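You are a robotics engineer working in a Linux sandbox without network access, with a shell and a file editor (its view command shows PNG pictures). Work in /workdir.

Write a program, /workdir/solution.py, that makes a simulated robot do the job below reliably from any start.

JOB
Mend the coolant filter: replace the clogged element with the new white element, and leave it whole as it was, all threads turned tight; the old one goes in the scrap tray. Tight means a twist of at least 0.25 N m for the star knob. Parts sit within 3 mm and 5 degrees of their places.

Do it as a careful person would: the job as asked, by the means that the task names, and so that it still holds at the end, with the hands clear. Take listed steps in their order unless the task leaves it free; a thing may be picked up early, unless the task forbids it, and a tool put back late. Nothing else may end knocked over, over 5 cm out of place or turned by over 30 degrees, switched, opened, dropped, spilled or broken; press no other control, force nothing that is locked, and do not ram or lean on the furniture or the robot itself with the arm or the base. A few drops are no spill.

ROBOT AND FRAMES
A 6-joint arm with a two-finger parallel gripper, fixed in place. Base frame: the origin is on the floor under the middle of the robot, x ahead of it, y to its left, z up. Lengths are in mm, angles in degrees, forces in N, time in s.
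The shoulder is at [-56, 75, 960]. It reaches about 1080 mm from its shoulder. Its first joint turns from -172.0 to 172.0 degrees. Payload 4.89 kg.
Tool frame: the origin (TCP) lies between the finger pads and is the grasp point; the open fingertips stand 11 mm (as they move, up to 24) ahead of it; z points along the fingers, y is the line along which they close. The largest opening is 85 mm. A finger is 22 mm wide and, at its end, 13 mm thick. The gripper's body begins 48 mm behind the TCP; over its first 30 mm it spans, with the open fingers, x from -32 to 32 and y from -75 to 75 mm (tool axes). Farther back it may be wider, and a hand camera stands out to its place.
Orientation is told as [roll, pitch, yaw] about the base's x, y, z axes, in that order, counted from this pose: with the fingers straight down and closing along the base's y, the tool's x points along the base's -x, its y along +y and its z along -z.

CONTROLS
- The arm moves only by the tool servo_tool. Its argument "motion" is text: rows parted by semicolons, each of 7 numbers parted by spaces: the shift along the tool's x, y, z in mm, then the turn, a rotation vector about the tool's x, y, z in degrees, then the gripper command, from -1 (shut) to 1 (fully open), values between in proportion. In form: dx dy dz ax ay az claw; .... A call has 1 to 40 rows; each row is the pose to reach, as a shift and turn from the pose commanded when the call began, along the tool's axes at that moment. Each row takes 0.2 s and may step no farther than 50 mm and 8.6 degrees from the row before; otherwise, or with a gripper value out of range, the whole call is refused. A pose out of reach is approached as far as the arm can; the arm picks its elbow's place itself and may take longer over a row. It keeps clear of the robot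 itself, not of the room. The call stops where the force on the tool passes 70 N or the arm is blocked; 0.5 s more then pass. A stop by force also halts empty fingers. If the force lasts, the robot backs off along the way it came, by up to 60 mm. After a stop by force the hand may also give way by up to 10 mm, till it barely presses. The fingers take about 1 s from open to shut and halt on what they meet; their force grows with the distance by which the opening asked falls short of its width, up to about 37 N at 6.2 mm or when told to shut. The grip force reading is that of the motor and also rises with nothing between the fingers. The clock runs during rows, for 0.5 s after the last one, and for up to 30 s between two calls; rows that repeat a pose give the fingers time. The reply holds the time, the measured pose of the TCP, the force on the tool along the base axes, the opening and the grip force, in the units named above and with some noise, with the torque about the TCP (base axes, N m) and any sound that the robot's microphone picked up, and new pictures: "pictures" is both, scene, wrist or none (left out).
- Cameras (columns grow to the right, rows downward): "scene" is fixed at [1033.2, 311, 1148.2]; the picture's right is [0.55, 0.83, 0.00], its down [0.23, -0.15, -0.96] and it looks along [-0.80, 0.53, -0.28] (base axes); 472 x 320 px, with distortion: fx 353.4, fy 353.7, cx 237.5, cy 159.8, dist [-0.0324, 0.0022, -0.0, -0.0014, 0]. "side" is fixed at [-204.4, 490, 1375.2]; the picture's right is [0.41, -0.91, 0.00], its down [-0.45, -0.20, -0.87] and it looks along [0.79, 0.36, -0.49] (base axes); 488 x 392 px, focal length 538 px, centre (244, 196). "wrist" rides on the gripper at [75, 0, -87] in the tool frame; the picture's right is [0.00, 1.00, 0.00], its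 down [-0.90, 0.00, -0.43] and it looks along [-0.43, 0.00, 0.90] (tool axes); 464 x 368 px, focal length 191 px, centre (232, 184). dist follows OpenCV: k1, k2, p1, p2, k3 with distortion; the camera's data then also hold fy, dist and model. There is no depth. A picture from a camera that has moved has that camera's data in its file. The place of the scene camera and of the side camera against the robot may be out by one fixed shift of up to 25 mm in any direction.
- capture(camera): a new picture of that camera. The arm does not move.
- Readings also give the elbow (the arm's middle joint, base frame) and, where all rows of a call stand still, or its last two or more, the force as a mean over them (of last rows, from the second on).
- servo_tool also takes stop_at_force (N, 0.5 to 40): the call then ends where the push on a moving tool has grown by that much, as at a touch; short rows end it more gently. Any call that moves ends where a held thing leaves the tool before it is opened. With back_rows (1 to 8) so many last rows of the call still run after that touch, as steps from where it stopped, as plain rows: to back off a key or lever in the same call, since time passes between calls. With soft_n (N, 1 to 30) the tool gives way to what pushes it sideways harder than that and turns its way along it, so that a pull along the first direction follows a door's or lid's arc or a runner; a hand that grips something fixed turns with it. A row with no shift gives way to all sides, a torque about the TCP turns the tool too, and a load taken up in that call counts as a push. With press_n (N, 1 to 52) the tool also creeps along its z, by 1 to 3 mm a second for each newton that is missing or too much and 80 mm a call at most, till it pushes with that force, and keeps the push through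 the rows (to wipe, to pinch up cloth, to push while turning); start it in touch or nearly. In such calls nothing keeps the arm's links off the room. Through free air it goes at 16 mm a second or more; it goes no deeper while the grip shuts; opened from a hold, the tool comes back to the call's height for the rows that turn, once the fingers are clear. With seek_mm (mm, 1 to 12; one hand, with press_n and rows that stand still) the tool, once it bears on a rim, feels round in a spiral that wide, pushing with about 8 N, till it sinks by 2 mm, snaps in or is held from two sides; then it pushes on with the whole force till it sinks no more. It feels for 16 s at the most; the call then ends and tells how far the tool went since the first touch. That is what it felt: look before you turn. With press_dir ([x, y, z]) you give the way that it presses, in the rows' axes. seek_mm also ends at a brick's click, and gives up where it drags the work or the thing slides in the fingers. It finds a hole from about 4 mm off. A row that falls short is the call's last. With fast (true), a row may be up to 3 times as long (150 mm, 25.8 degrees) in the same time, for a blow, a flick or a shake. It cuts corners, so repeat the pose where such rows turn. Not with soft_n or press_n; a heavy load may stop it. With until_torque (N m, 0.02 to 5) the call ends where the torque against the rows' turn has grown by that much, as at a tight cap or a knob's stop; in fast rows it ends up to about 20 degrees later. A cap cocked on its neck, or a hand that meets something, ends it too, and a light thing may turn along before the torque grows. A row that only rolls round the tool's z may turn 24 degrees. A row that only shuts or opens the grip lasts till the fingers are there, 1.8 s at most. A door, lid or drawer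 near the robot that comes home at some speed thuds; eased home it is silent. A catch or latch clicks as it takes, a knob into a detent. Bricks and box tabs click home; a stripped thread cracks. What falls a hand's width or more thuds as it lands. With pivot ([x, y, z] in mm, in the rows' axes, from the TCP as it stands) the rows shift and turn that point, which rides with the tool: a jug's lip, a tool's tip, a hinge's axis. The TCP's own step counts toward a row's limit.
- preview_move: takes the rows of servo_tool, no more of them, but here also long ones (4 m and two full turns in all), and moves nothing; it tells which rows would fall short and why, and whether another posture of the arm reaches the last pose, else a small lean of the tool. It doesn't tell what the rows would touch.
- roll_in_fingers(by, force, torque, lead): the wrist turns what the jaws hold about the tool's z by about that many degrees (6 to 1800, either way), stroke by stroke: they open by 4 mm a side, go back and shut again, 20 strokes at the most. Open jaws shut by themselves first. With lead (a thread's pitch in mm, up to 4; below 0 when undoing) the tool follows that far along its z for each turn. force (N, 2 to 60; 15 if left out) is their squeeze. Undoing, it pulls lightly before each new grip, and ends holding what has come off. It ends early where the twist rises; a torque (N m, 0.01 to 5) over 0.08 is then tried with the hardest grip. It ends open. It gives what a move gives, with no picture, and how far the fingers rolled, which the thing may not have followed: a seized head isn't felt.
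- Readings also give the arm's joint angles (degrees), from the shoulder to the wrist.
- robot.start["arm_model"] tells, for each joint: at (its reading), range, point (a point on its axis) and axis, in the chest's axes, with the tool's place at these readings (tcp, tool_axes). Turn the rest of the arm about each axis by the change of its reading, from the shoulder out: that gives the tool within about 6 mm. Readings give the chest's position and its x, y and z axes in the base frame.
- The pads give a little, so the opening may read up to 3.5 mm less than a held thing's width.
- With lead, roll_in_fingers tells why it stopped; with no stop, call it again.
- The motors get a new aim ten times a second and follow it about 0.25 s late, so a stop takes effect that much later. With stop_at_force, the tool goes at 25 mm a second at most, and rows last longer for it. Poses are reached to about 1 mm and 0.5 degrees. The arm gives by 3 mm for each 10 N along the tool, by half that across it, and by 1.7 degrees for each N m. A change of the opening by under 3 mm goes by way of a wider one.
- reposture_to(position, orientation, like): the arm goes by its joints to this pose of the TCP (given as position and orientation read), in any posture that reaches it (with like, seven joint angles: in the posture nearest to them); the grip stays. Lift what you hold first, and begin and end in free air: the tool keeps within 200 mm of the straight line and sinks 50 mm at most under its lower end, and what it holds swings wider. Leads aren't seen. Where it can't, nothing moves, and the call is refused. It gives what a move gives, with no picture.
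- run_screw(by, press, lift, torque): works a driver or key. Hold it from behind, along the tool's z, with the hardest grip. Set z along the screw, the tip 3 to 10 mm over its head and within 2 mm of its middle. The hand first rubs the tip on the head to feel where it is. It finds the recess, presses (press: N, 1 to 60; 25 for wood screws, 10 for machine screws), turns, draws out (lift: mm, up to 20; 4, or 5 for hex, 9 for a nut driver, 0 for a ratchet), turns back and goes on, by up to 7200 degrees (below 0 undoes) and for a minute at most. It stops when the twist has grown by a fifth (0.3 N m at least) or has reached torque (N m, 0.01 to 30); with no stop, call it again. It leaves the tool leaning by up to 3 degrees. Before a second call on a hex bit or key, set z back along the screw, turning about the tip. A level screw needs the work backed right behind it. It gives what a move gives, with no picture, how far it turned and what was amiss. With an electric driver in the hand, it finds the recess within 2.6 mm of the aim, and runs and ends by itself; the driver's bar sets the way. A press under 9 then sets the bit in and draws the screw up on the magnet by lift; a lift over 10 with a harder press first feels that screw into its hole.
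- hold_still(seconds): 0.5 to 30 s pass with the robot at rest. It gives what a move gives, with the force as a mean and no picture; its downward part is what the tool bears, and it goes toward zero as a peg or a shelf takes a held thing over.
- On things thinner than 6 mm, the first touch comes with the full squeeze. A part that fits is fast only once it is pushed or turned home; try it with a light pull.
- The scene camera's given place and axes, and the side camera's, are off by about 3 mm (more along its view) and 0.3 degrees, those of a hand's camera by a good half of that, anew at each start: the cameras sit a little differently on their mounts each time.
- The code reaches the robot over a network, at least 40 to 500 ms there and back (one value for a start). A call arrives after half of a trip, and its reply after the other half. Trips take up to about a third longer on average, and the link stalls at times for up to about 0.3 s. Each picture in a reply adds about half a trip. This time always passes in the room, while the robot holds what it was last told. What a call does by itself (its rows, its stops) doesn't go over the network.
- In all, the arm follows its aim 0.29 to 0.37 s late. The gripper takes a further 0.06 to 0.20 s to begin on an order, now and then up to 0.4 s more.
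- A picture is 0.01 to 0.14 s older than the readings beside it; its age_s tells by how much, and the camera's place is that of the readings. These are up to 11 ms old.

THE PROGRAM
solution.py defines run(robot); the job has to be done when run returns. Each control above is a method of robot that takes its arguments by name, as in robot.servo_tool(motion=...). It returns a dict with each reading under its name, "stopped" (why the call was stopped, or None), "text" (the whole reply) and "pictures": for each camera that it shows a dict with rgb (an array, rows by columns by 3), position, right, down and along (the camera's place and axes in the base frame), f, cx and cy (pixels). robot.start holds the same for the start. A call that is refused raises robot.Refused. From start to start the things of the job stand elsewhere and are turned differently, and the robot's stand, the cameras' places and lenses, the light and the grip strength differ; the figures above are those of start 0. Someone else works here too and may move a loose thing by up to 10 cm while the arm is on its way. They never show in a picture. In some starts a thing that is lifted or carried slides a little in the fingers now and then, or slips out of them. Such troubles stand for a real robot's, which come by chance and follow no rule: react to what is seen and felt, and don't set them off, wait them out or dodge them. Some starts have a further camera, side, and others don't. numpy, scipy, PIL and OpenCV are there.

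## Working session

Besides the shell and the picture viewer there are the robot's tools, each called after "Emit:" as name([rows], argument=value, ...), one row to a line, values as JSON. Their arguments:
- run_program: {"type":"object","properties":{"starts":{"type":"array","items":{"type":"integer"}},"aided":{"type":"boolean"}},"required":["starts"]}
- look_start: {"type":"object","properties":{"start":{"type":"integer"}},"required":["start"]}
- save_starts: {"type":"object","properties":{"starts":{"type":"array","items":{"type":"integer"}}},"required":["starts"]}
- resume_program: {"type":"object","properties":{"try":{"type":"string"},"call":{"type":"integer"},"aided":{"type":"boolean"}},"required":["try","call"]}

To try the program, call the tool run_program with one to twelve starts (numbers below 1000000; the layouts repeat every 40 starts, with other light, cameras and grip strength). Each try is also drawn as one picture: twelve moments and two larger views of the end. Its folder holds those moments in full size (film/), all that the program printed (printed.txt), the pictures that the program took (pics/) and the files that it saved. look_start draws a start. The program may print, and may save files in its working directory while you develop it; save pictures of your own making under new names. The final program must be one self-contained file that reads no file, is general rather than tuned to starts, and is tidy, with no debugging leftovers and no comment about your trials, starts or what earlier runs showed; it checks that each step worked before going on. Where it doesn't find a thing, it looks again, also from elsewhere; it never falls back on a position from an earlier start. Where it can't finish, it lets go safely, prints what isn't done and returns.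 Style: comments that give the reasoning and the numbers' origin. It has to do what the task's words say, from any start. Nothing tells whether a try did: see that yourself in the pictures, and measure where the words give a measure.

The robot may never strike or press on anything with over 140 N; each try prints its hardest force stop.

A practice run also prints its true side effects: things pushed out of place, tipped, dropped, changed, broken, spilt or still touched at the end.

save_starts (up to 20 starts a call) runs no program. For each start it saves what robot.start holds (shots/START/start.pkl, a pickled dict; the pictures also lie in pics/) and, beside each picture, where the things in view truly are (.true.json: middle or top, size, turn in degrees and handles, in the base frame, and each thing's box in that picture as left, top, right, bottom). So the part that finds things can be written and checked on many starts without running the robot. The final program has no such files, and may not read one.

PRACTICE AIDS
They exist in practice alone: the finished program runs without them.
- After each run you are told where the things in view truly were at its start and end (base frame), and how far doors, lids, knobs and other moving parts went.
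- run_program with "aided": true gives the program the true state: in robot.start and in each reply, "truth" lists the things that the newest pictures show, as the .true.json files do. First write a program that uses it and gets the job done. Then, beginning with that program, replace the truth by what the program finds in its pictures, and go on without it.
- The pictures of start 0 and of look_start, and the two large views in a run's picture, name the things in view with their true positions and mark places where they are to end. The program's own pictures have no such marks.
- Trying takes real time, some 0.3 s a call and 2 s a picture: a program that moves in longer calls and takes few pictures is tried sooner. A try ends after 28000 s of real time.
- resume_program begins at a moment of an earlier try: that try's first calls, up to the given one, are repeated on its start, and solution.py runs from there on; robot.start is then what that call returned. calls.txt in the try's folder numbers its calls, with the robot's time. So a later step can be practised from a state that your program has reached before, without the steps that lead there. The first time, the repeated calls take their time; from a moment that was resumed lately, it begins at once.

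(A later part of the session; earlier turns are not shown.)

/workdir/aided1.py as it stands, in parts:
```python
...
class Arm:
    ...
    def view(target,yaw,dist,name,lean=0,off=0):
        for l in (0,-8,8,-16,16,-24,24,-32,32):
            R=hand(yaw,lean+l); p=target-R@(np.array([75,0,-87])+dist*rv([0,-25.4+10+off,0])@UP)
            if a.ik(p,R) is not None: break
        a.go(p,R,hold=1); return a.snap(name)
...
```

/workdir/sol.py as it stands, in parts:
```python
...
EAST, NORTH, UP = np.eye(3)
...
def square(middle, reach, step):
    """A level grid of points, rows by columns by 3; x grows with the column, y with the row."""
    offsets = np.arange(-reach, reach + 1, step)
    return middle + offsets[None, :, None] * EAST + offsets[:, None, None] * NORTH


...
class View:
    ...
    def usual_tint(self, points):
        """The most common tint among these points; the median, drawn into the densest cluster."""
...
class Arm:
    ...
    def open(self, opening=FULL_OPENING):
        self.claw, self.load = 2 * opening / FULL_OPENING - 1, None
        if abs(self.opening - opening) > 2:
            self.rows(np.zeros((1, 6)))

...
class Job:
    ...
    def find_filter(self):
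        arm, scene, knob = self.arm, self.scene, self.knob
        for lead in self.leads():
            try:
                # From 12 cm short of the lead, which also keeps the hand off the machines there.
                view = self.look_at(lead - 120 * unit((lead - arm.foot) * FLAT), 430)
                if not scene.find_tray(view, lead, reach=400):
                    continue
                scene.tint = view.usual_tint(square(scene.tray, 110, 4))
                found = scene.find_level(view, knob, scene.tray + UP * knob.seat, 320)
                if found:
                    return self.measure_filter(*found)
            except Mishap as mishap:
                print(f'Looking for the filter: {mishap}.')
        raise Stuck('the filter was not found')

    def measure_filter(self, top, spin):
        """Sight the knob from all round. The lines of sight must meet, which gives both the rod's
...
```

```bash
            raise Mishap('the open hand touched something')
        arm.shut(part.width)
        # Shutting centres the part between the pads, but not along them.
        self.held, self.held_top = part, (part.top - arm.tcp) @ arm.tool * [1, 0, 1]
        self.held_frame = arm.tool.T @ turn(UP * part.spin)

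    def check_hold(self):
        """Measure how the part now sits in the fingers. Under its weight it slides along its own
        axis; a shift across it or a tilt is believed only if that fits the picture clearly better."""
        part, view = self.held, self.arm.look()

        def poses(x):
            slide, shift, tilt = np.atleast_2d(x).T[..., None]
            return (self.held_top - slide * self.held_frame[:, 2] + shift * EAST,
                    turn(tilt * NORTH) @ self.held_frame)

        def score(x, coarse=False):
            tops, frames = poses(x)
            return view.match(part.shape, view.tcp + tops @ view.tool.T, view.tool @ frames, coarse)

        slides = np.outer(np.arange(-25, 40, 0.5), [1, 0, 0])
        x = slides[score(slides).argmax()]
        trials = np.mgrid[-12:36:2, -10:11:2, -30:31:4].reshape(3, -1).T
        skewed, match = climb(lambda x: score(x)[0], trials[score(trials, True).argmax()], [1., 1., 2.])
        if match > 1.5 * score(x)[0]:
            x = skewed
        if abs(x).max() > 2.5 and score(x)[0] > 0.25:   # less is within what the fit can tell
            (self.held_top,), (self.held_frame,) = poses(x)
        part.top = view.tcp + view.tool @ self.held_top
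        view.hide(part.shape, part.top, view.tool @ self.held_frame)
        return view

    def held_lean(self):
        """The lean of the hand at which the held part is upright."""
        x, _, z = self.held_frame[:, 2]
        return np.degrees(np.arctan2(x, -z))

    def place_top(self, top, tool=None, **options):
        """Move the held part's top to a point."""
        tool = self.arm.tool if tool is None else tool
        try:
            return self.arm.move(top - tool @ self.held_top, tool, **options)
        finally:
            self.held.top = self.arm.tcp + self.arm.tool @ self.held_top

    def lift(self):
        self.rise(self.scene.bench + CARRY + self.held.height - (self.arm.tool @ self.held_top)[2])
        self.check_hold()
        if self.held.top[2] < self.scene.bench + CARRY + self.held.height - 8:     # it slid
            self.rise(self.scene.bench + CARRY + self.held.height - (self.arm.tool @ self.held_top)[2])

    def carry(self, foot, yaws=None):
        """Bring the held part, upright, over a point where its foot is to go, and look down."""
        part, lean = self.held, self.held_lean()
        depth = (hand(0, lean) @ self.held_top)[2]
        tool = self.posture(part, foot + UP * part.height, depth, [lean], yaws=yaws)
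        self.place_top(at_height(foot, self.scene.bench + CARRY + part.height), tool)
        return self.check_hold()

    def release(self):
        part, self.held = self.held, None
        self.arm.open(part.opening)
        self.rise(max(part.top[2] + HOVER, self.arm.tcp[2] + 20))

    def set_down(self, foot):
        """Lower the held part onto a point until it is felt to stand, and let go."""
        part = self.held
        top = foot + UP * part.height
        if not self.place_top(top - UP * 8, touch=4):
            raise Mishap('nothing was felt under it')
        self.check_hold()
        if part.top[2] > top[2] + 9:
            raise Mishap('something is in its way')
        part.on_rod = False
        self.release()

    # ---- what is done with a held part

    def park(self):
        scene, part = self.scene, self.held
        foot = scene.parking_place(part, self.arm.foot, scene.axis)
        scene.map_bench(self.carry(foot))
        if scene.room(foot) < part.width / 2 + 10:     # something has been put there meanwhile
            foot = scene.parking_place(part, self.arm.foot, foot)
            self.carry(foot)
        self.place_top(foot + UP * (part.height + 60), step=25)
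        self.set_down(foot)

    def scrap(self):
        scene, part = self.scene, self.held
        for _ in range(3):
            aim = scene.tray
            scene.find_tray(self.carry(aim), aim)
            if apart(scene.tray, aim) < 15:
                self.place_top(aim + UP * (part.height + TRAY_RIM + 30), step=25)
                if scene.find_tray(self.check_hold(), aim) and apart(scene.tray, aim) < 15:
                    return self.set_down(aim + UP * TRAY_FLOOR)
                self.lift()
        raise Mishap('the tray was not under it')

    def thread_on_rod(self, stop):
        """Lower the held part over the rod until its top is at the height stop, feeling for the
        hole where it bears on the rod's tip or on the seat's rim."""
        scene, part = self.scene, self.held
        self.place_top(scene.axis + UP * (ROD_TOP + part.height + 8), step=15, touch=6)
        line = scene.axis
        for _ in range(4):
            self.place_top(at_height(line, scene.bench + stop - 5), touch=6)
            self.check_hold()
            part.on_rod = True
            if part.top[2] < scene.bench + stop + 2:
                return
            self.arm.seek()
            part.top = line = self.arm.tcp + self.arm.tool @ self.held_top
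            if part.top[2] < scene.bench + stop + 2:
                return
        raise Mishap('it does not go down over the rod')

    def fit(self):
        self.carry(self.scene.axis + UP * (self.held.seat - self.held.height))
        self.thread_on_rod(self.held.seat)
        self.release()

    # ---- the knob's thread

    def regrip_knob(self, sense, z):
        """Swing the open hand back for another stroke (sense +1 tightens, -1 loosens)."""
        arm, axis = self.arm, self.scene.axis
        arm.open(self.knob.opening)
        swing = wrap(yaw_of(arm.tool) - arm.bearing(axis))
        arm.roll(60 * round((swing - sense * STROKE / 2) / 60))
        if np.linalg.norm(arm.tcp - at_height(axis, z)) > 1.8:     # more than the arm's own play
            arm.move(at_height(axis, z), hand(yaw_of(arm.tool)))
        arm.shut(self.knob.width)

    def knob_is_loose(self):
        """Pull lightly. The arm gives 1.5 mm under the 5 N, so only a far longer rise counts."""
        start = self.arm.tcp[2]
        pull = [(0, 0, -rise, 0, 0, 0) for rise in np.arange(1.5, 9.1, 1.5)]
        return not self.arm.rows(pull, stop_at_force=5)['stopped'] and self.arm.tcp[2] > start + 6

    def unscrew(self):
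        arm, self.tight = self.arm, False
        z = self.knob.top[2] - self.knob.depth
        for _ in range(16):     # 13 mm of thread, more than the rod stands out of the canister
            arm.roll(-STROKE, PITCH)
            if self.knob_is_loose():
                # Turning about the rod has also centred the knob along the pads.
                self.held_top = (at_height(self.scene.axis, arm.tcp[2] + self.knob.depth) - arm.tcp) @ arm.tool
                return
            z += PITCH * STROKE / 360
            self.regrip_knob(-1, z)
        self.release()
        raise Stuck('the knob does not come off')

    def screw_on(self):
        arm, scene, knob = self.arm, self.scene, self.knob
        if abs(self.held_lean()) > 3:
            raise Mishap('it is not square in the fingers')
        self.carry(scene.axis + UP * ROD_TOP, yaws=[arm.bearing(scene.axis) + STROKE / 2])
        self.thread_on_rod(knob.seat + 7)   # where its thread begins to bear
        z, self.held, stops = knob.top[2] - knob.depth, None, 0
        for stroke in range(16):
            push = {'press_n': 4} if stroke == 0 else {}    # helps the thread to catch
            # The stop comes late by about 0.15 N m, so the knob ends near 0.45 N m.
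            stops += arm.roll(STROKE, PITCH, until_torque=0.3, **push)
            self.tight = stops > 0 and arm.twist > TIGHT
            if self.tight or stops > 2:
                break
            z = max(z - PITCH * STROKE / 360, scene.bench + knob.seat - knob.depth)
            self.regrip_knob(1, z)
        self.held, knob.top = knob, at_height(scene.axis, z + knob.depth)
        self.release()

    # ---- the steps

    def recover(self):
        """After a mishap: park what is still held, or else open the hand and draw it away."""
        arm = self.arm
        if self.held and arm.load:
            try:
                self.lift()
                return self.park()
            except Mishap as mishap:
                print(f'Setting the {self.held.name} aside: {mishap}.')
            if arm.load:
                self.place_top(at_height(self.held.top, self.scene.bench + self.held.height - 8), touch=4)
                self.release()
        self.held = None
        if arm.claw < 0:
            arm.open(max(arm.opening + 12, self.knob.opening) if arm.opening < 70 else FULL_OPENING)
        self.rise(self.scene.bench + TRAVEL)

    def bring(self, part, put, arrived, goals):
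        """Handle a part until a look shows that it has arrived."""
        for _ in range(ATTEMPTS):
            try:
                self.locate(part)
                if arrived(part):
                    return
                self.grip(part, goals())
                if part is self.knob and part.on_rod:
                    self.unscrew()
                self.lift()
                put()
                if self.scene.find(self.arm.look(), part, part.top, 12) and arrived(part):
                    return
            except Mishap as mishap:
                print(f'The {part.name}: {mishap}; looking again.')
                self.recover()
        raise Stuck(f'{ATTEMPTS} attempts with the {part.name} failed')

    def steps(self):
        scene = self.scene

        def aside(part):
            return not part.on_rod

        def scrapped(part):
            return not part.on_rod and scene.in_tray(part.top)

        def fastened(part):
            return self.tight and self.seated(part)

        def filter_only():
            return [scene.axis]

        def tray_and_beyond():      # the tray is loose, so it may get farther away
            return [scene.tray + 50 * unit((scene.tray - self.arm.foot) * FLAT)]

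        return [('find the filter', self.find_filter),
                ('find the white element', lambda: self.locate(self.white)),
                ('take off the knob', lambda: self.bring(self.knob, self.park, aside, list)),
                ('take off the canister', lambda: self.bring(self.canister, self.park, aside, list)),
                ('scrap the clogged element',
                 lambda: self.bring(self.clogged, self.scrap, scrapped, tray_and_beyond)),
                ('fit the white element', lambda: self.bring(self.white, self.fit, self.seated, filter_only)),
                ('fit the canister', lambda: self.bring(self.canister, self.fit, self.seated, filter_only)),
                ('tighten the knob', lambda: self.bring(self.knob, self.screw_on, fastened, filter_only))]


def run(robot):
    job = Job(robot)
    steps = job.steps()
    try:
        while steps:
            steps[0][1]()
            steps.pop(0)
        print('The filter is mended.')
    except (Stuck, Mishap, robot.Refused) as reason:
        print(f'Stopped, as {reason}. Not done: {", ".join(name for name, _ in steps)}.')
    try:
        job.recover()
    except (Mishap, robot.Refused) as reason:
        print(f'The hand could not be drawn away: {reason}.')
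E
cat > dev_tail.py <<'E'


# ======== development wrapper
import pickle, time, traceback
def _log(*a):
    with open('log.txt','a') as f: f.write(' '.join(map(str,a))+'\n')
_print=print
def print(*a): _log('PRINT',*a); _print(*a)
np.set_printoptions(suppress=True,precision=1,linewidth=200)
class _Proxy:
    def __init__(s,r): s.r=r; s.start=r.start; s.Refused=r.Refused; s.n=0; s.k=0; s.job=None; pickle.dump(r.start,open('start.pkl','wb'))
    def __getattr__(s,name):
        def call(**kw):
            st=[f.name for f in traceback.extract_stack()[:-1] if f.name not in ('run','<lambda>','<module>','rows','w','bring','_run')]
            st=st[-3:]
            r=getattr(s.r,name)(**kw); s.n+=1
            extra=[l for l in r['text'].split('\n') if not l.startswith(('chest','elbow','joint','time','position','orient','contact_f','moment','grip_w','finger_f','mean f','taken'))]
            _log(s.n,'/'.join(st),r.get('time'),r.get('position'),r.get('orientation'),'F',r.get('mean force',r.get('contact_force')),'Mz',r.get('moment',[0,0,0])[2],'w',r.get('grip_width'),str(extra)[:110] if extra else '')
            if r.get('pictures'):
                d={k:v for k,v in r.items()}; d['state']={k:v for k,v in r.items() if k not in ('pictures','truth')}; j=s.job
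                d['job']=dict(mount=j.arm.mount,axis=j.scene.axis,tint=j.scene.tint,tray=j.scene.tray,held=j.held and j.held.name,held_top=j.held_top,held_frame=j.held_frame)
                pickle.dump(d,open(f'{s.n:03d}_{st[-2] if len(st)>1 else ""}.pkl','wb'))
                if 'truth' in r: _log('   TRUTH',[(t['name'][:8],t.get('centre'),t.get('tilt')) for t in r['truth'] if t['name'] in ('star knob','filter canister','white element','clogged element','scrap tray')])
            return r
        return call
def _wrap(cls,name,post):
    f=getattr(cls,name)
    def w(self,*a,**k):
        t=time.process_time(); r=f(self,*a,**k); _log('   >',name,post(self,r,*a,**k),'cpu %.1f'%(time.process_time()-t)); return r
    setattr(cls,name,w)
_wrap(Scene,'find',lambda s,r,v,p,n,re:(p.name,r,re,p.top,round(p.spin,1),p.on_rod,round(float(v.match(p.shape,p.top[None],turn(UP*p.spin))[0]),2) if r else None))
_wrap(Scene,'find_tray',lambda s,r,*a,**k:(r,s.tray,s.tray_yaw))
_wrap(Scene,'parking_place',lambda s,r,*a,**k:(r,s.room(r)))
_wrap(Job,'measure_filter',lambda s,r,*a:(s.scene.axis,s.arm.mount,s.scene.tint*100))
_wrap(Job,'check_hold',lambda s,r:(s.held.name,s.held_top,round(s.held_lean(),1),s.held.top))
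_wrap(Job,'posture',lambda s,r,p,top,depth,*a,**k:(p.name,round(wrap(yaw_of(r)-s.arm.bearing(top))),round(np.degrees(np.arccos(-r[2,2]))),'room',round(s.scene.clearance(p,top-UP*depth,r,p.opening),1)))
_init=Job.__init__
def _i(self,robot): _init(self,robot); robot.job=self
Job.__init__=_i
_run=run
def run(robot):
    try: _run(_Proxy(robot))
    except Exception: _log(traceback.format_exc()); raise
E
cat sol.py dev_tail.py > solution.py
python - <<'E'
from ds import *
import sol as S, time
np.set_printoptions(suppress=True,precision=1,linewidth=200)
class Rb: pass
for st in (0,3,7,23,38):
    rb=Rb(); rb.start=pickle.load(open(f'runs/012_start{st}/start.pkl','rb')); j=S.Job(rb)
    print(list(j.leads())[:2])
    r=load(f'runs/012_start{st}/00*.pkl')[0]; j.arm._read(r['state']); t0=time.time(); v=S.View(r['pictures']['wrist'],j.arm); sc=j.scene
    print(sc.find_tray(v,next(j.leads()),400),sc.tray,sc.tray_yaw,r['T']['scrap tray']['centre'],time.time()-t0)
    sc.tint=v.usual_tint(S.square(sc.tray,110,4)); print(sc.tint*100, v.usual_tint(S.square(sc.tray,200,4))*100)
    f=sc.find_level(v,j.knob,sc.tray+S.UP*160,320); print(f,time.time()-t0)
    sc.settle(f[0]-S.UP*160); sc.map_bench(v); print(sc.find(v,j.white,sc.axis,250),j.white.top,r['T']['white element']['centre'],time.time()-t0)
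    print(sc.parking_place(j.knob,j.arm.foot,sc.axis)-sc.axis); R=j.posture(j.white,j.white.top,11,[0,-8,-16,-24],[sc.axis]); print(S.yaw_of(R)-j.arm.bearing(j.white.top),R[2,2],time.time()-t0)
E
```

```text
[array([549.7, 763.6, 755. ]), array([547.3, 757.1, 755. ])]
True [541.7 755.6 740. ] 0 [550.0, 755.0, 755.0] 0.5919554233551025
[ -7.6   0.1 467.2] [ -7.9   0.5 479.3]
(array([381.2, 744.9, 900. ]), np.float64(0.5224134474567561)) 3.891526460647583
True [422.9 879.8 812. ] [422.0, 880.0, 776.0] 5.082531213760376
[-130.  -25.    0.]
-14.999999999999993 -0.9135454576426011 5.565887212753296
[array([ 707.8, -565.5,  755. ]), array([ 715.6, -537. ,  755. ])]
True [ 703.8 -541.5  740. ] 90 [705.0, -550.0, 755.0] 0.6163463592529297
[ -5.7   2.3 496.7] [ -7.    2.9 515.3]
(array([ 693.8, -379.9,  900. ]), np.float64(29.930049920527004)) 3.2533063888549805
True [ 628.6 -241.   812. ] [629.0, -242.0, 776.0] 4.66473126411438
[ 70. 120.   0.]
-90.0 -0.9999999999999999 4.8451313972473145
[array([  96.9, -872.9,  755. ]), array([  84.8, -847.6,  755. ])]
True [ 112.9 -876.9  740. ] 48 [110.0, -887.0, 755.0] 0.5824782848358154
[-15.8   4.1 478.6] [-16.6   4.6 498.3]
(array([ 221.9, -757.3,  900. ]), np.float64(45.902891834282606)) 3.314998149871826
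True [ 270.7 -616.3  812. ] [271.0, -620.0, 776.0] 4.9717512130737305
[135.  40.   0.]
-90.00000000000001 -0.9999999999999999 5.202762126922607
[array([ 653.2, -701.2,  755. ]), array([ 657.2, -719.2,  755. ])]
True [ 653.2 -689.2  740. ] 90 [655.0, -700.0, 755.0] 0.6638274192810059
[ -4.4   2.  478.7] [ -4.7   2.2 493.4]
(array([ 645.5, -529.9,  900. ]), np.float64(30.562271330778383)) 3.666179895401001
True [ 713.1 -595.9  812. ] [713.0, -596.0, 776.0] 4.93773889541626
[-20. 130.   0.]
-30.000000000000014 -0.9902680687415703 5.124495029449463
[array([502.6, 585.2, 755. ]), array([502.9, 606.4, 755. ])]
True [490.6 605.2 740. ] 0 [500.0, 605.0, 755.0] 0.5787367820739746
[-14.3   2.  482.3] [-14.7   2.3 501. ]
(array([329.6, 596.7, 900. ]), np.float64(0.16805948221988615)) 3.2039875984191895
True [104.3 644.7 812. ] [104.0, 642.0, 776.0] 4.574073076248169
[-50. 120.   0.]
45.000000000000014 -1.0000000000000002 4.8598597049713135
```

```bash
cd /workdir; python - <<'E'
s=open('sol.py').read()
s=s.replace("""                if found:
                    return self.measure_filter(*found)
""","""                if found:
                    scene.tint = view.usual_tint(square(found[0] - UP * knob.seat, 200, 5))
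                    return self.measure_filter(*found)
""")
open('sol.py','w').write(s)
E
cat sol.py dev_tail.py > solution.py
```

```text
(no output)
```

Emit:
run_program(starts=[0,3,5,7,23,38], aided=true)

```text
start 0: the program ran to its end; ended at 475 s after 221 calls; force stops 0; side effects: none; picture: runs/014_start0/film.png
truly, at the start (base frame, mm): white element middle [422.0, 880.0, 776.0], turned 51.0 degrees; filter canister middle [380.0, 745.0, 827.0], turned 0.0 degrees; star knob middle [380.0, 745.0, 887.0], turned 0.0 degrees; filter scrap tray top [550.0, 755.0, 744.0], turned 0.0 degrees
truly, at the end (base frame, mm): white element middle [381.0, 746.0, 822.0], turned 64.0 degrees; filter canister middle [379.0, 745.0, 827.0], turned -1.0 degrees; star knob middle [380.0, 745.0, 887.0], turned -147.0 degrees; clogged element middle [539.0, 755.0, 780.0], turned -10.0 degrees; filter scrap tray top [550.0, 755.0, 744.0], turned 0.0 degrees; scrap tray middle [550.0, 755.0, 755.0], turned 0.0 degrees; red-ringed collet middle [225.0, 885.0, 760.0], turned -2.0 degrees; yellow-ringed collet middle [465.0, 945.0, 760.0], turned -2.0 degrees; black air tube middle [90.0, 757.0, 743.0]; black tube plug middle [109.0, 891.0, 747.0], turned 0.0 degrees; filter leaflet middle [422.0, 1114.0, 873.0], turned -3.0 degrees; black tube plug middle [71.0, 891.0, 747.0], turned 0.0 degrees; green air tube middle [18.0, 762.0, 743.0]; green tube plug middle [37.0, 891.0, 747.0], turned 0.0 degrees
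The filter is mended.

start 3: the program ran to its end; ended at 454 s after 213 calls; force stops 0; side effects: none; picture: runs/014_start3/film.png
truly, at the start (base frame, mm): white element middle [629.0, -242.0, 776.0], turned -113.0 degrees; filter canister middle [695.0, -380.0, 827.0], turned -90.0 degrees; star knob middle [695.0, -380.0, 887.0], turned -90.0 degrees; filter scrap tray top [705.0, -550.0, 744.0], turned -90.0 degrees
truly, at the end (base frame, mm): white element middle [695.0, -381.0, 822.0], turned -121.0 degrees; filter canister middle [694.0, -380.0, 827.0], turned -90.0 degrees; star knob middle [695.0, -380.0, 887.0], turned 115.0 degrees; clogged element middle [704.0, -541.0, 780.0], turned -99.0 degrees; filter scrap tray top [705.0, -550.0, 744.0], turned -90.0 degrees; scrap tray middle [705.0, -550.0, 755.0], turned -90.0 degrees; red-ringed collet middle [835.0, -225.0, 760.0], turned -92.0 degrees; yellow-ringed collet middle [895.0, -465.0, 760.0], turned -92.0 degrees; black air tube middle [707.0, -90.0, 743.0]; filter leaflet middle [1041.0, -435.0, 873.0], turned -94.0 degrees; black tube plug middle [841.0, -109.0, 747.0], turned -90.0 degrees; black tube plug middle [841.0, -71.0, 747.0], turned -90.0 degrees; green air tube middle [712.0, -18.0, 743.0]; green tube plug middle [841.0, -37.0, 747.0], turned -90.0 degrees
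The filter is mended.

start 5: the program ran to its end; ended at 429 s after 209 calls; force stops 0; side effects: none; picture: runs/014_start5/film.png
truly, at the start (base frame, mm): white element middle [652.0, 137.0, 776.0], turned 2.0 degrees; filter canister middle [725.0, 188.0, 827.0], turned -45.0 degrees; star knob middle [725.0, 188.0, 887.0], turned -45.0 degrees; filter scrap tray top [852.0, 74.0, 744.0], turned -45.0 degrees; green air tube middle [481.0, 455.0, 743.0]; green tube plug middle [559.0, 560.0, 747.0], turned -45.0 degrees; black air tube middle [528.0, 401.0, 743.0]; green tube plug middle [585.0, 533.0, 747.0], turned -45.0 degrees; black tube plug middle [609.0, 509.0, 747.0], turned -45.0 degrees; black tube plug middle [636.0, 482.0, 747.0], turned -45.0 degrees
truly, at the end (base frame, mm): white element middle [725.0, 189.0, 822.0], turned 4.0 degrees; filter canister middle [725.0, 188.0, 827.0], turned -30.0 degrees; star knob middle [725.0, 188.0, 887.0], turned 52.0 degrees; clogged element middle [843.0, 79.0, 780.0], turned -56.0 degrees; filter scrap tray top [853.0, 74.0, 744.0], turned -45.0 degrees; scrap tray middle [853.0, 74.0, 755.0], turned -45.0 degrees; red-ringed collet middle [714.0, 396.0, 760.0], turned -47.0 degrees; yellow-ringed collet middle [926.0, 269.0, 760.0], turned -47.0 degrees; black air tube middle [528.0, 401.0, 743.0]; black tube plug middle [636.0, 482.0, 747.0], turned -45.0 degrees; black tube plug middle [609.0, 509.0, 747.0], turned -45.0 degrees; filter leaflet middle [1050.0, 404.0, 873.0], turned -48.0 degrees; green air tube middle [481.0, 455.0, 743.0]; green tube plug middle [585.0, 533.0, 747.0], turned -45.0 degrees
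The filter is mended.

start 7: the program crashed; ended at 49 s after 20 calls; force stops 0; side effects: none; picture: runs/014_start7/film.png
truly, at the start (base frame, mm): white element middle [271.0, -620.0, 776.0], turned -175.0 degrees; filter canister middle [223.0, -760.0, 827.0], turned -135.0 degrees; star knob middle [223.0, -760.0, 887.0], turned -135.0 degrees; filter scrap tray top [110.0, -887.0, 744.0], turned -135.0 degrees; green air tube middle [491.0, -516.0, 743.0]; black air tube middle [436.0, -563.0, 743.0]
truly, at the end (base frame, mm): white element middle [271.0, -620.0, 776.0], turned -175.0 degrees; filter canister middle [223.0, -760.0, 827.0], turned -135.0 degrees; star knob middle [223.0, -760.0, 887.0], turned -135.0 degrees; filter scrap tray top [110.0, -887.0, 744.0], turned -135.0 degrees; scrap tray middle [110.0, -887.0, 755.0], turned -135.0 degrees; red-ringed collet middle [431.0, -750.0, 760.0], turned -137.0 degrees; yellow-ringed collet middle [304.0, -962.0, 760.0], turned -137.0 degrees; black air tube middle [436.0, -563.0, 743.0]; black tube plug middle [518.0, -672.0, 747.0], turned -135.0 degrees
solution.py:987: RuntimeWarning: invalid value encountered in arccos
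  _wrap(Job,'posture',lambda s,r,p,top,depth,*a,**k:(p.name,round(wrap(yaw_of(r)-s.arm.bearing(top))),round(np.degrees(np.arccos(-r[2,2]))),'room',round(s.scene.clearance(p,top-UP*depth,r,p.opening),1)))
Traceback (most recent call last):
  File "solution.py", line 993, in run
    try: _run(_Proxy(robot))
         ~~~~^^^^^^^^^^^^^^^
  File "solution.py", line 943, in run
    steps[0][1]()
    ~~~~~~~~~~~^^
  File "solution.py", line 929, in <lambda>
    ('take off the knob', lambda: self.bring(self.knob, self.park, aside, list)),
                                  ~~~~~~~~~~^^^^^^^^^^^^^^^^^^^^^^^^^^^^^^^^^^^
  File "solution.py", line 897, in bring
    self.grip(part, goals())
    ~~~~~~~~~^^^^^^^^^^^^^^^
  File "solution.py", line 685, in grip
    tool = self.posture(part, part.top, part.depth, leans, goals, yaws)
  File "solution.py", line 980, in w
    t=time.process_time(); r=f(self,*a,**k); _log('   >',name,post(self,r,*a,**k),'cpu %.1f'%(time.process_time()-t)); return r
                                                              ~~~~^^^^^^^^^^^^^^^
  File "solution.py", line 987, in <lambda>
    _wrap(Job,'posture',lambda s,r,p,top,depth,*a,**k:(p.name,round(wrap(yaw_of(r)-s.arm.bearing(top))),round(np.degrees(np.arccos(-r[2,2]))),'room',round(s.scene.clearance(p,top-UP*depth,r,p.opening),1)))
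                                                                                                        ~~~~~^^^^^^^^^^^^^^^^^^^^^^^^^^^^^^^^
ValueError: cannot convert float NaN to integer

start 23: the program crashed; ended at 378 s after 161 calls; force stops 0; side effects: none; picture: runs/014_start23/film.png
truly, at the start (base frame, mm): white element middle [713.0, -596.0, 776.0], turned -75.0 degrees; filter canister middle [645.0, -530.0, 827.0], turned -90.0 degrees; star knob middle [645.0, -530.0, 887.0], turned -90.0 degrees; filter scrap tray top [655.0, -700.0, 744.0], turned -90.0 degrees; black air tube middle [657.0, -240.0, 743.0]
truly, at the end (base frame, mm): white element middle [646.0, -531.0, 822.0], turned -50.0 degrees; filter canister middle [644.0, -530.0, 827.0], turned -89.0 degrees; star knob middle [620.0, -400.0, 753.0], turned 129.0 degrees; clogged element middle [653.0, -690.0, 780.0], turned -97.0 degrees; filter scrap tray top [655.0, -700.0, 744.0], turned -90.0 degrees; black air tube middle [657.0, -240.0, 743.0]; red-ringed collet middle [785.0, -375.0, 760.0], turned -92.0 degrees; green air tube middle [662.0, -168.0, 743.0]; black tube plug middle [791.0, -259.0, 747.0], turned -90.0 degrees; black tube plug middle [791.0, -221.0, 747.0], turned -90.0 degrees; green tube plug middle [791.0, -187.0, 747.0], turned -90.0 degrees; green tube plug middle [791.0, -149.0, 747.0], turned -90.0 degrees
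solution.py:987: RuntimeWarning: invalid value encountered in arccos
  _wrap(Job,'posture',lambda s,r,p,top,depth,*a,**k:(p.name,round(wrap(yaw_of(r)-s.arm.bearing(top))),round(np.degrees(np.arccos(-r[2,2]))),'room',round(s.scene.clearance(p,top-UP*depth,r,p.opening),1)))
Traceback (most recent call last):
  File "solution.py", line 993, in run
    try: _run(_Proxy(robot))
         ~~~~^^^^^^^^^^^^^^^
  File "solution.py", line 943, in run
    steps[0][1]()
    ~~~~~~~~~~~^^
  File "solution.py", line 935, in <lambda>
    ('tighten the knob', lambda: self.bring(self.knob, self.screw_on, fastened, filter_only))]
                                 ~~~~~~~~~~^^^^^^^^^^^^^^^^^^^^^^^^^^^^^^^^^^^^^^^^^^^^^^^^^
  File "solution.py", line 897, in bring
    self.grip(part, goals())
    ~~~~~~~~~^^^^^^^^^^^^^^^
  File "solution.py", line 685, in grip
    tool = self.posture(part, part.top, part.depth, leans, goals, yaws)
  File "solution.py", line 980, in w
    t=time.process_time(); r=f(self,*a,**k); _log('   >',name,post(self,r,*a,**k),'cpu %.1f'%(time.process_time()-t)); return r
                                                              ~~~~^^^^^^^^^^^^^^^
  File "solution.py", line 987, in <lambda>
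    _wrap(Job,'posture',lambda s,r,p,top,depth,*a,**k:(p.name,round(wrap(yaw_of(r)-s.arm.bearing(top))),round(np.degrees(np.arccos(-r[2,2]))),'room',round(s.scene.clearance(p,top-UP*depth,r,p.opening),1)))
                                                                                                        ~~~~~^^^^^^^^^^^^^^^^^^^^^^^^^^^^^^^^
ValueError: cannot convert float NaN to integer

start 38: the program crashed; ended at 245 s after 122 calls; force stops 0; side effects: none; picture: runs/014_start38/film.png
truly, at the start (base frame, mm): white element middle [104.0, 642.0, 776.0], turned 0.0 degrees; filter canister middle [330.0, 595.0, 827.0], turned 0.0 degrees; star knob middle [330.0, 595.0, 887.0], turned 0.0 degrees; filter scrap tray top [500.0, 605.0, 744.0], turned 0.0 degrees; red-ringed collet middle [175.0, 735.0, 760.0], turned -2.0 degrees; black air tube middle [40.0, 607.0, 743.0]; black tube plug middle [59.0, 741.0, 747.0], turned 0.0 degrees; green air tube middle [-32.0, 612.0, 743.0]; black tube plug middle [21.0, 741.0, 747.0], turned 0.0 degrees; green tube plug middle [-13.0, 741.0, 747.0], turned 0.0 degrees; scrap tray middle [500.0, 605.0, 755.0], turned 0.0 degrees; yellow-ringed collet middle [415.0, 795.0, 760.0], turned -2.0 degrees
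truly, at the end (base frame, mm): white element middle [104.0, 642.0, 776.0], turned 0.0 degrees; filter canister middle [201.0, 549.0, 787.0], turned 10.0 degrees; star knob middle [273.0, 711.0, 753.0], turned 149.0 degrees; clogged element middle [490.0, 606.0, 780.0], turned -12.0 degrees; filter scrap tray top [500.0, 605.0, 744.0], turned 0.0 degrees; black air tube middle [40.0, 607.0, 743.0]; red-ringed collet middle [175.0, 735.0, 760.0], turned -2.0 degrees; black tube plug middle [59.0, 741.0, 747.0], turned 0.0 degrees; green air tube middle [-32.0, 612.0, 743.0]; black tube plug middle [21.0, 741.0, 747.0], turned 0.0 degrees; green tube plug middle [-13.0, 741.0, 747.0], turned 0.0 degrees; green tube plug middle [-51.0, 741.0, 747.0], turned 0.0 degrees
solution.py:987: RuntimeWarning: invalid value encountered in arccos
  _wrap(Job,'posture',lambda s,r,p,top,depth,*a,**k:(p.name,round(wrap(yaw_of(r)-s.arm.bearing(top))),round(np.degrees(np.arccos(-r[2,2]))),'room',round(s.scene.clearance(p,top-UP*depth,r,p.opening),1)))
Traceback (most recent call last):
  File "solution.py", line 993, in run
    try: _run(_Proxy(robot))
         ~~~~^^^^^^^^^^^^^^^
  File "solution.py", line 943, in run
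    steps[0][1]()
    ~~~~~~~~~~~^^
  File "solution.py", line 933, in <lambda>
    ('fit the white element', lambda: self.bring(self.white, self.fit, self.seated, filter_only)),
                                      ~~~~~~~~~~^^^^^^^^^^^^^^^^^^^^^^^^^^^^^^^^^^^^^^^^^^^^^^^^
  File "solution.py", line 897, in bring
    self.grip(part, goals())
    ~~~~~~~~~^^^^^^^^^^^^^^^
  File "solution.py", line 685, in grip
    tool = self.posture(part, part.top, part.depth, leans, goals, yaws)
  File "solution.py", line 980, in w
    t=time.process_time(); r=f(self,*a,**k); _log('   >',name,post(self,r,*a,**k),'cpu %.1f'%(time.process_time()-t)); return r
                                                              ~~~~^^^^^^^^^^^^^^^
  File "solution.py", line 987, in <lambda>
    _wrap(Job,'posture',lambda s,r,p,top,depth,*a,**k:(p.name,round(wrap(yaw_of(r)-s.arm.bearing(top))),round(np.degrees(np.arccos(-r[2,2]))),'room',round(s.scene.clearance(p,top-UP*depth,r,p.opening),1)))
                                                                                                        ~~~~~^^^^^^^^^^^^^^^^^^^^^^^^^^^^^^^^
ValueError: cannot convert float NaN to integer
```

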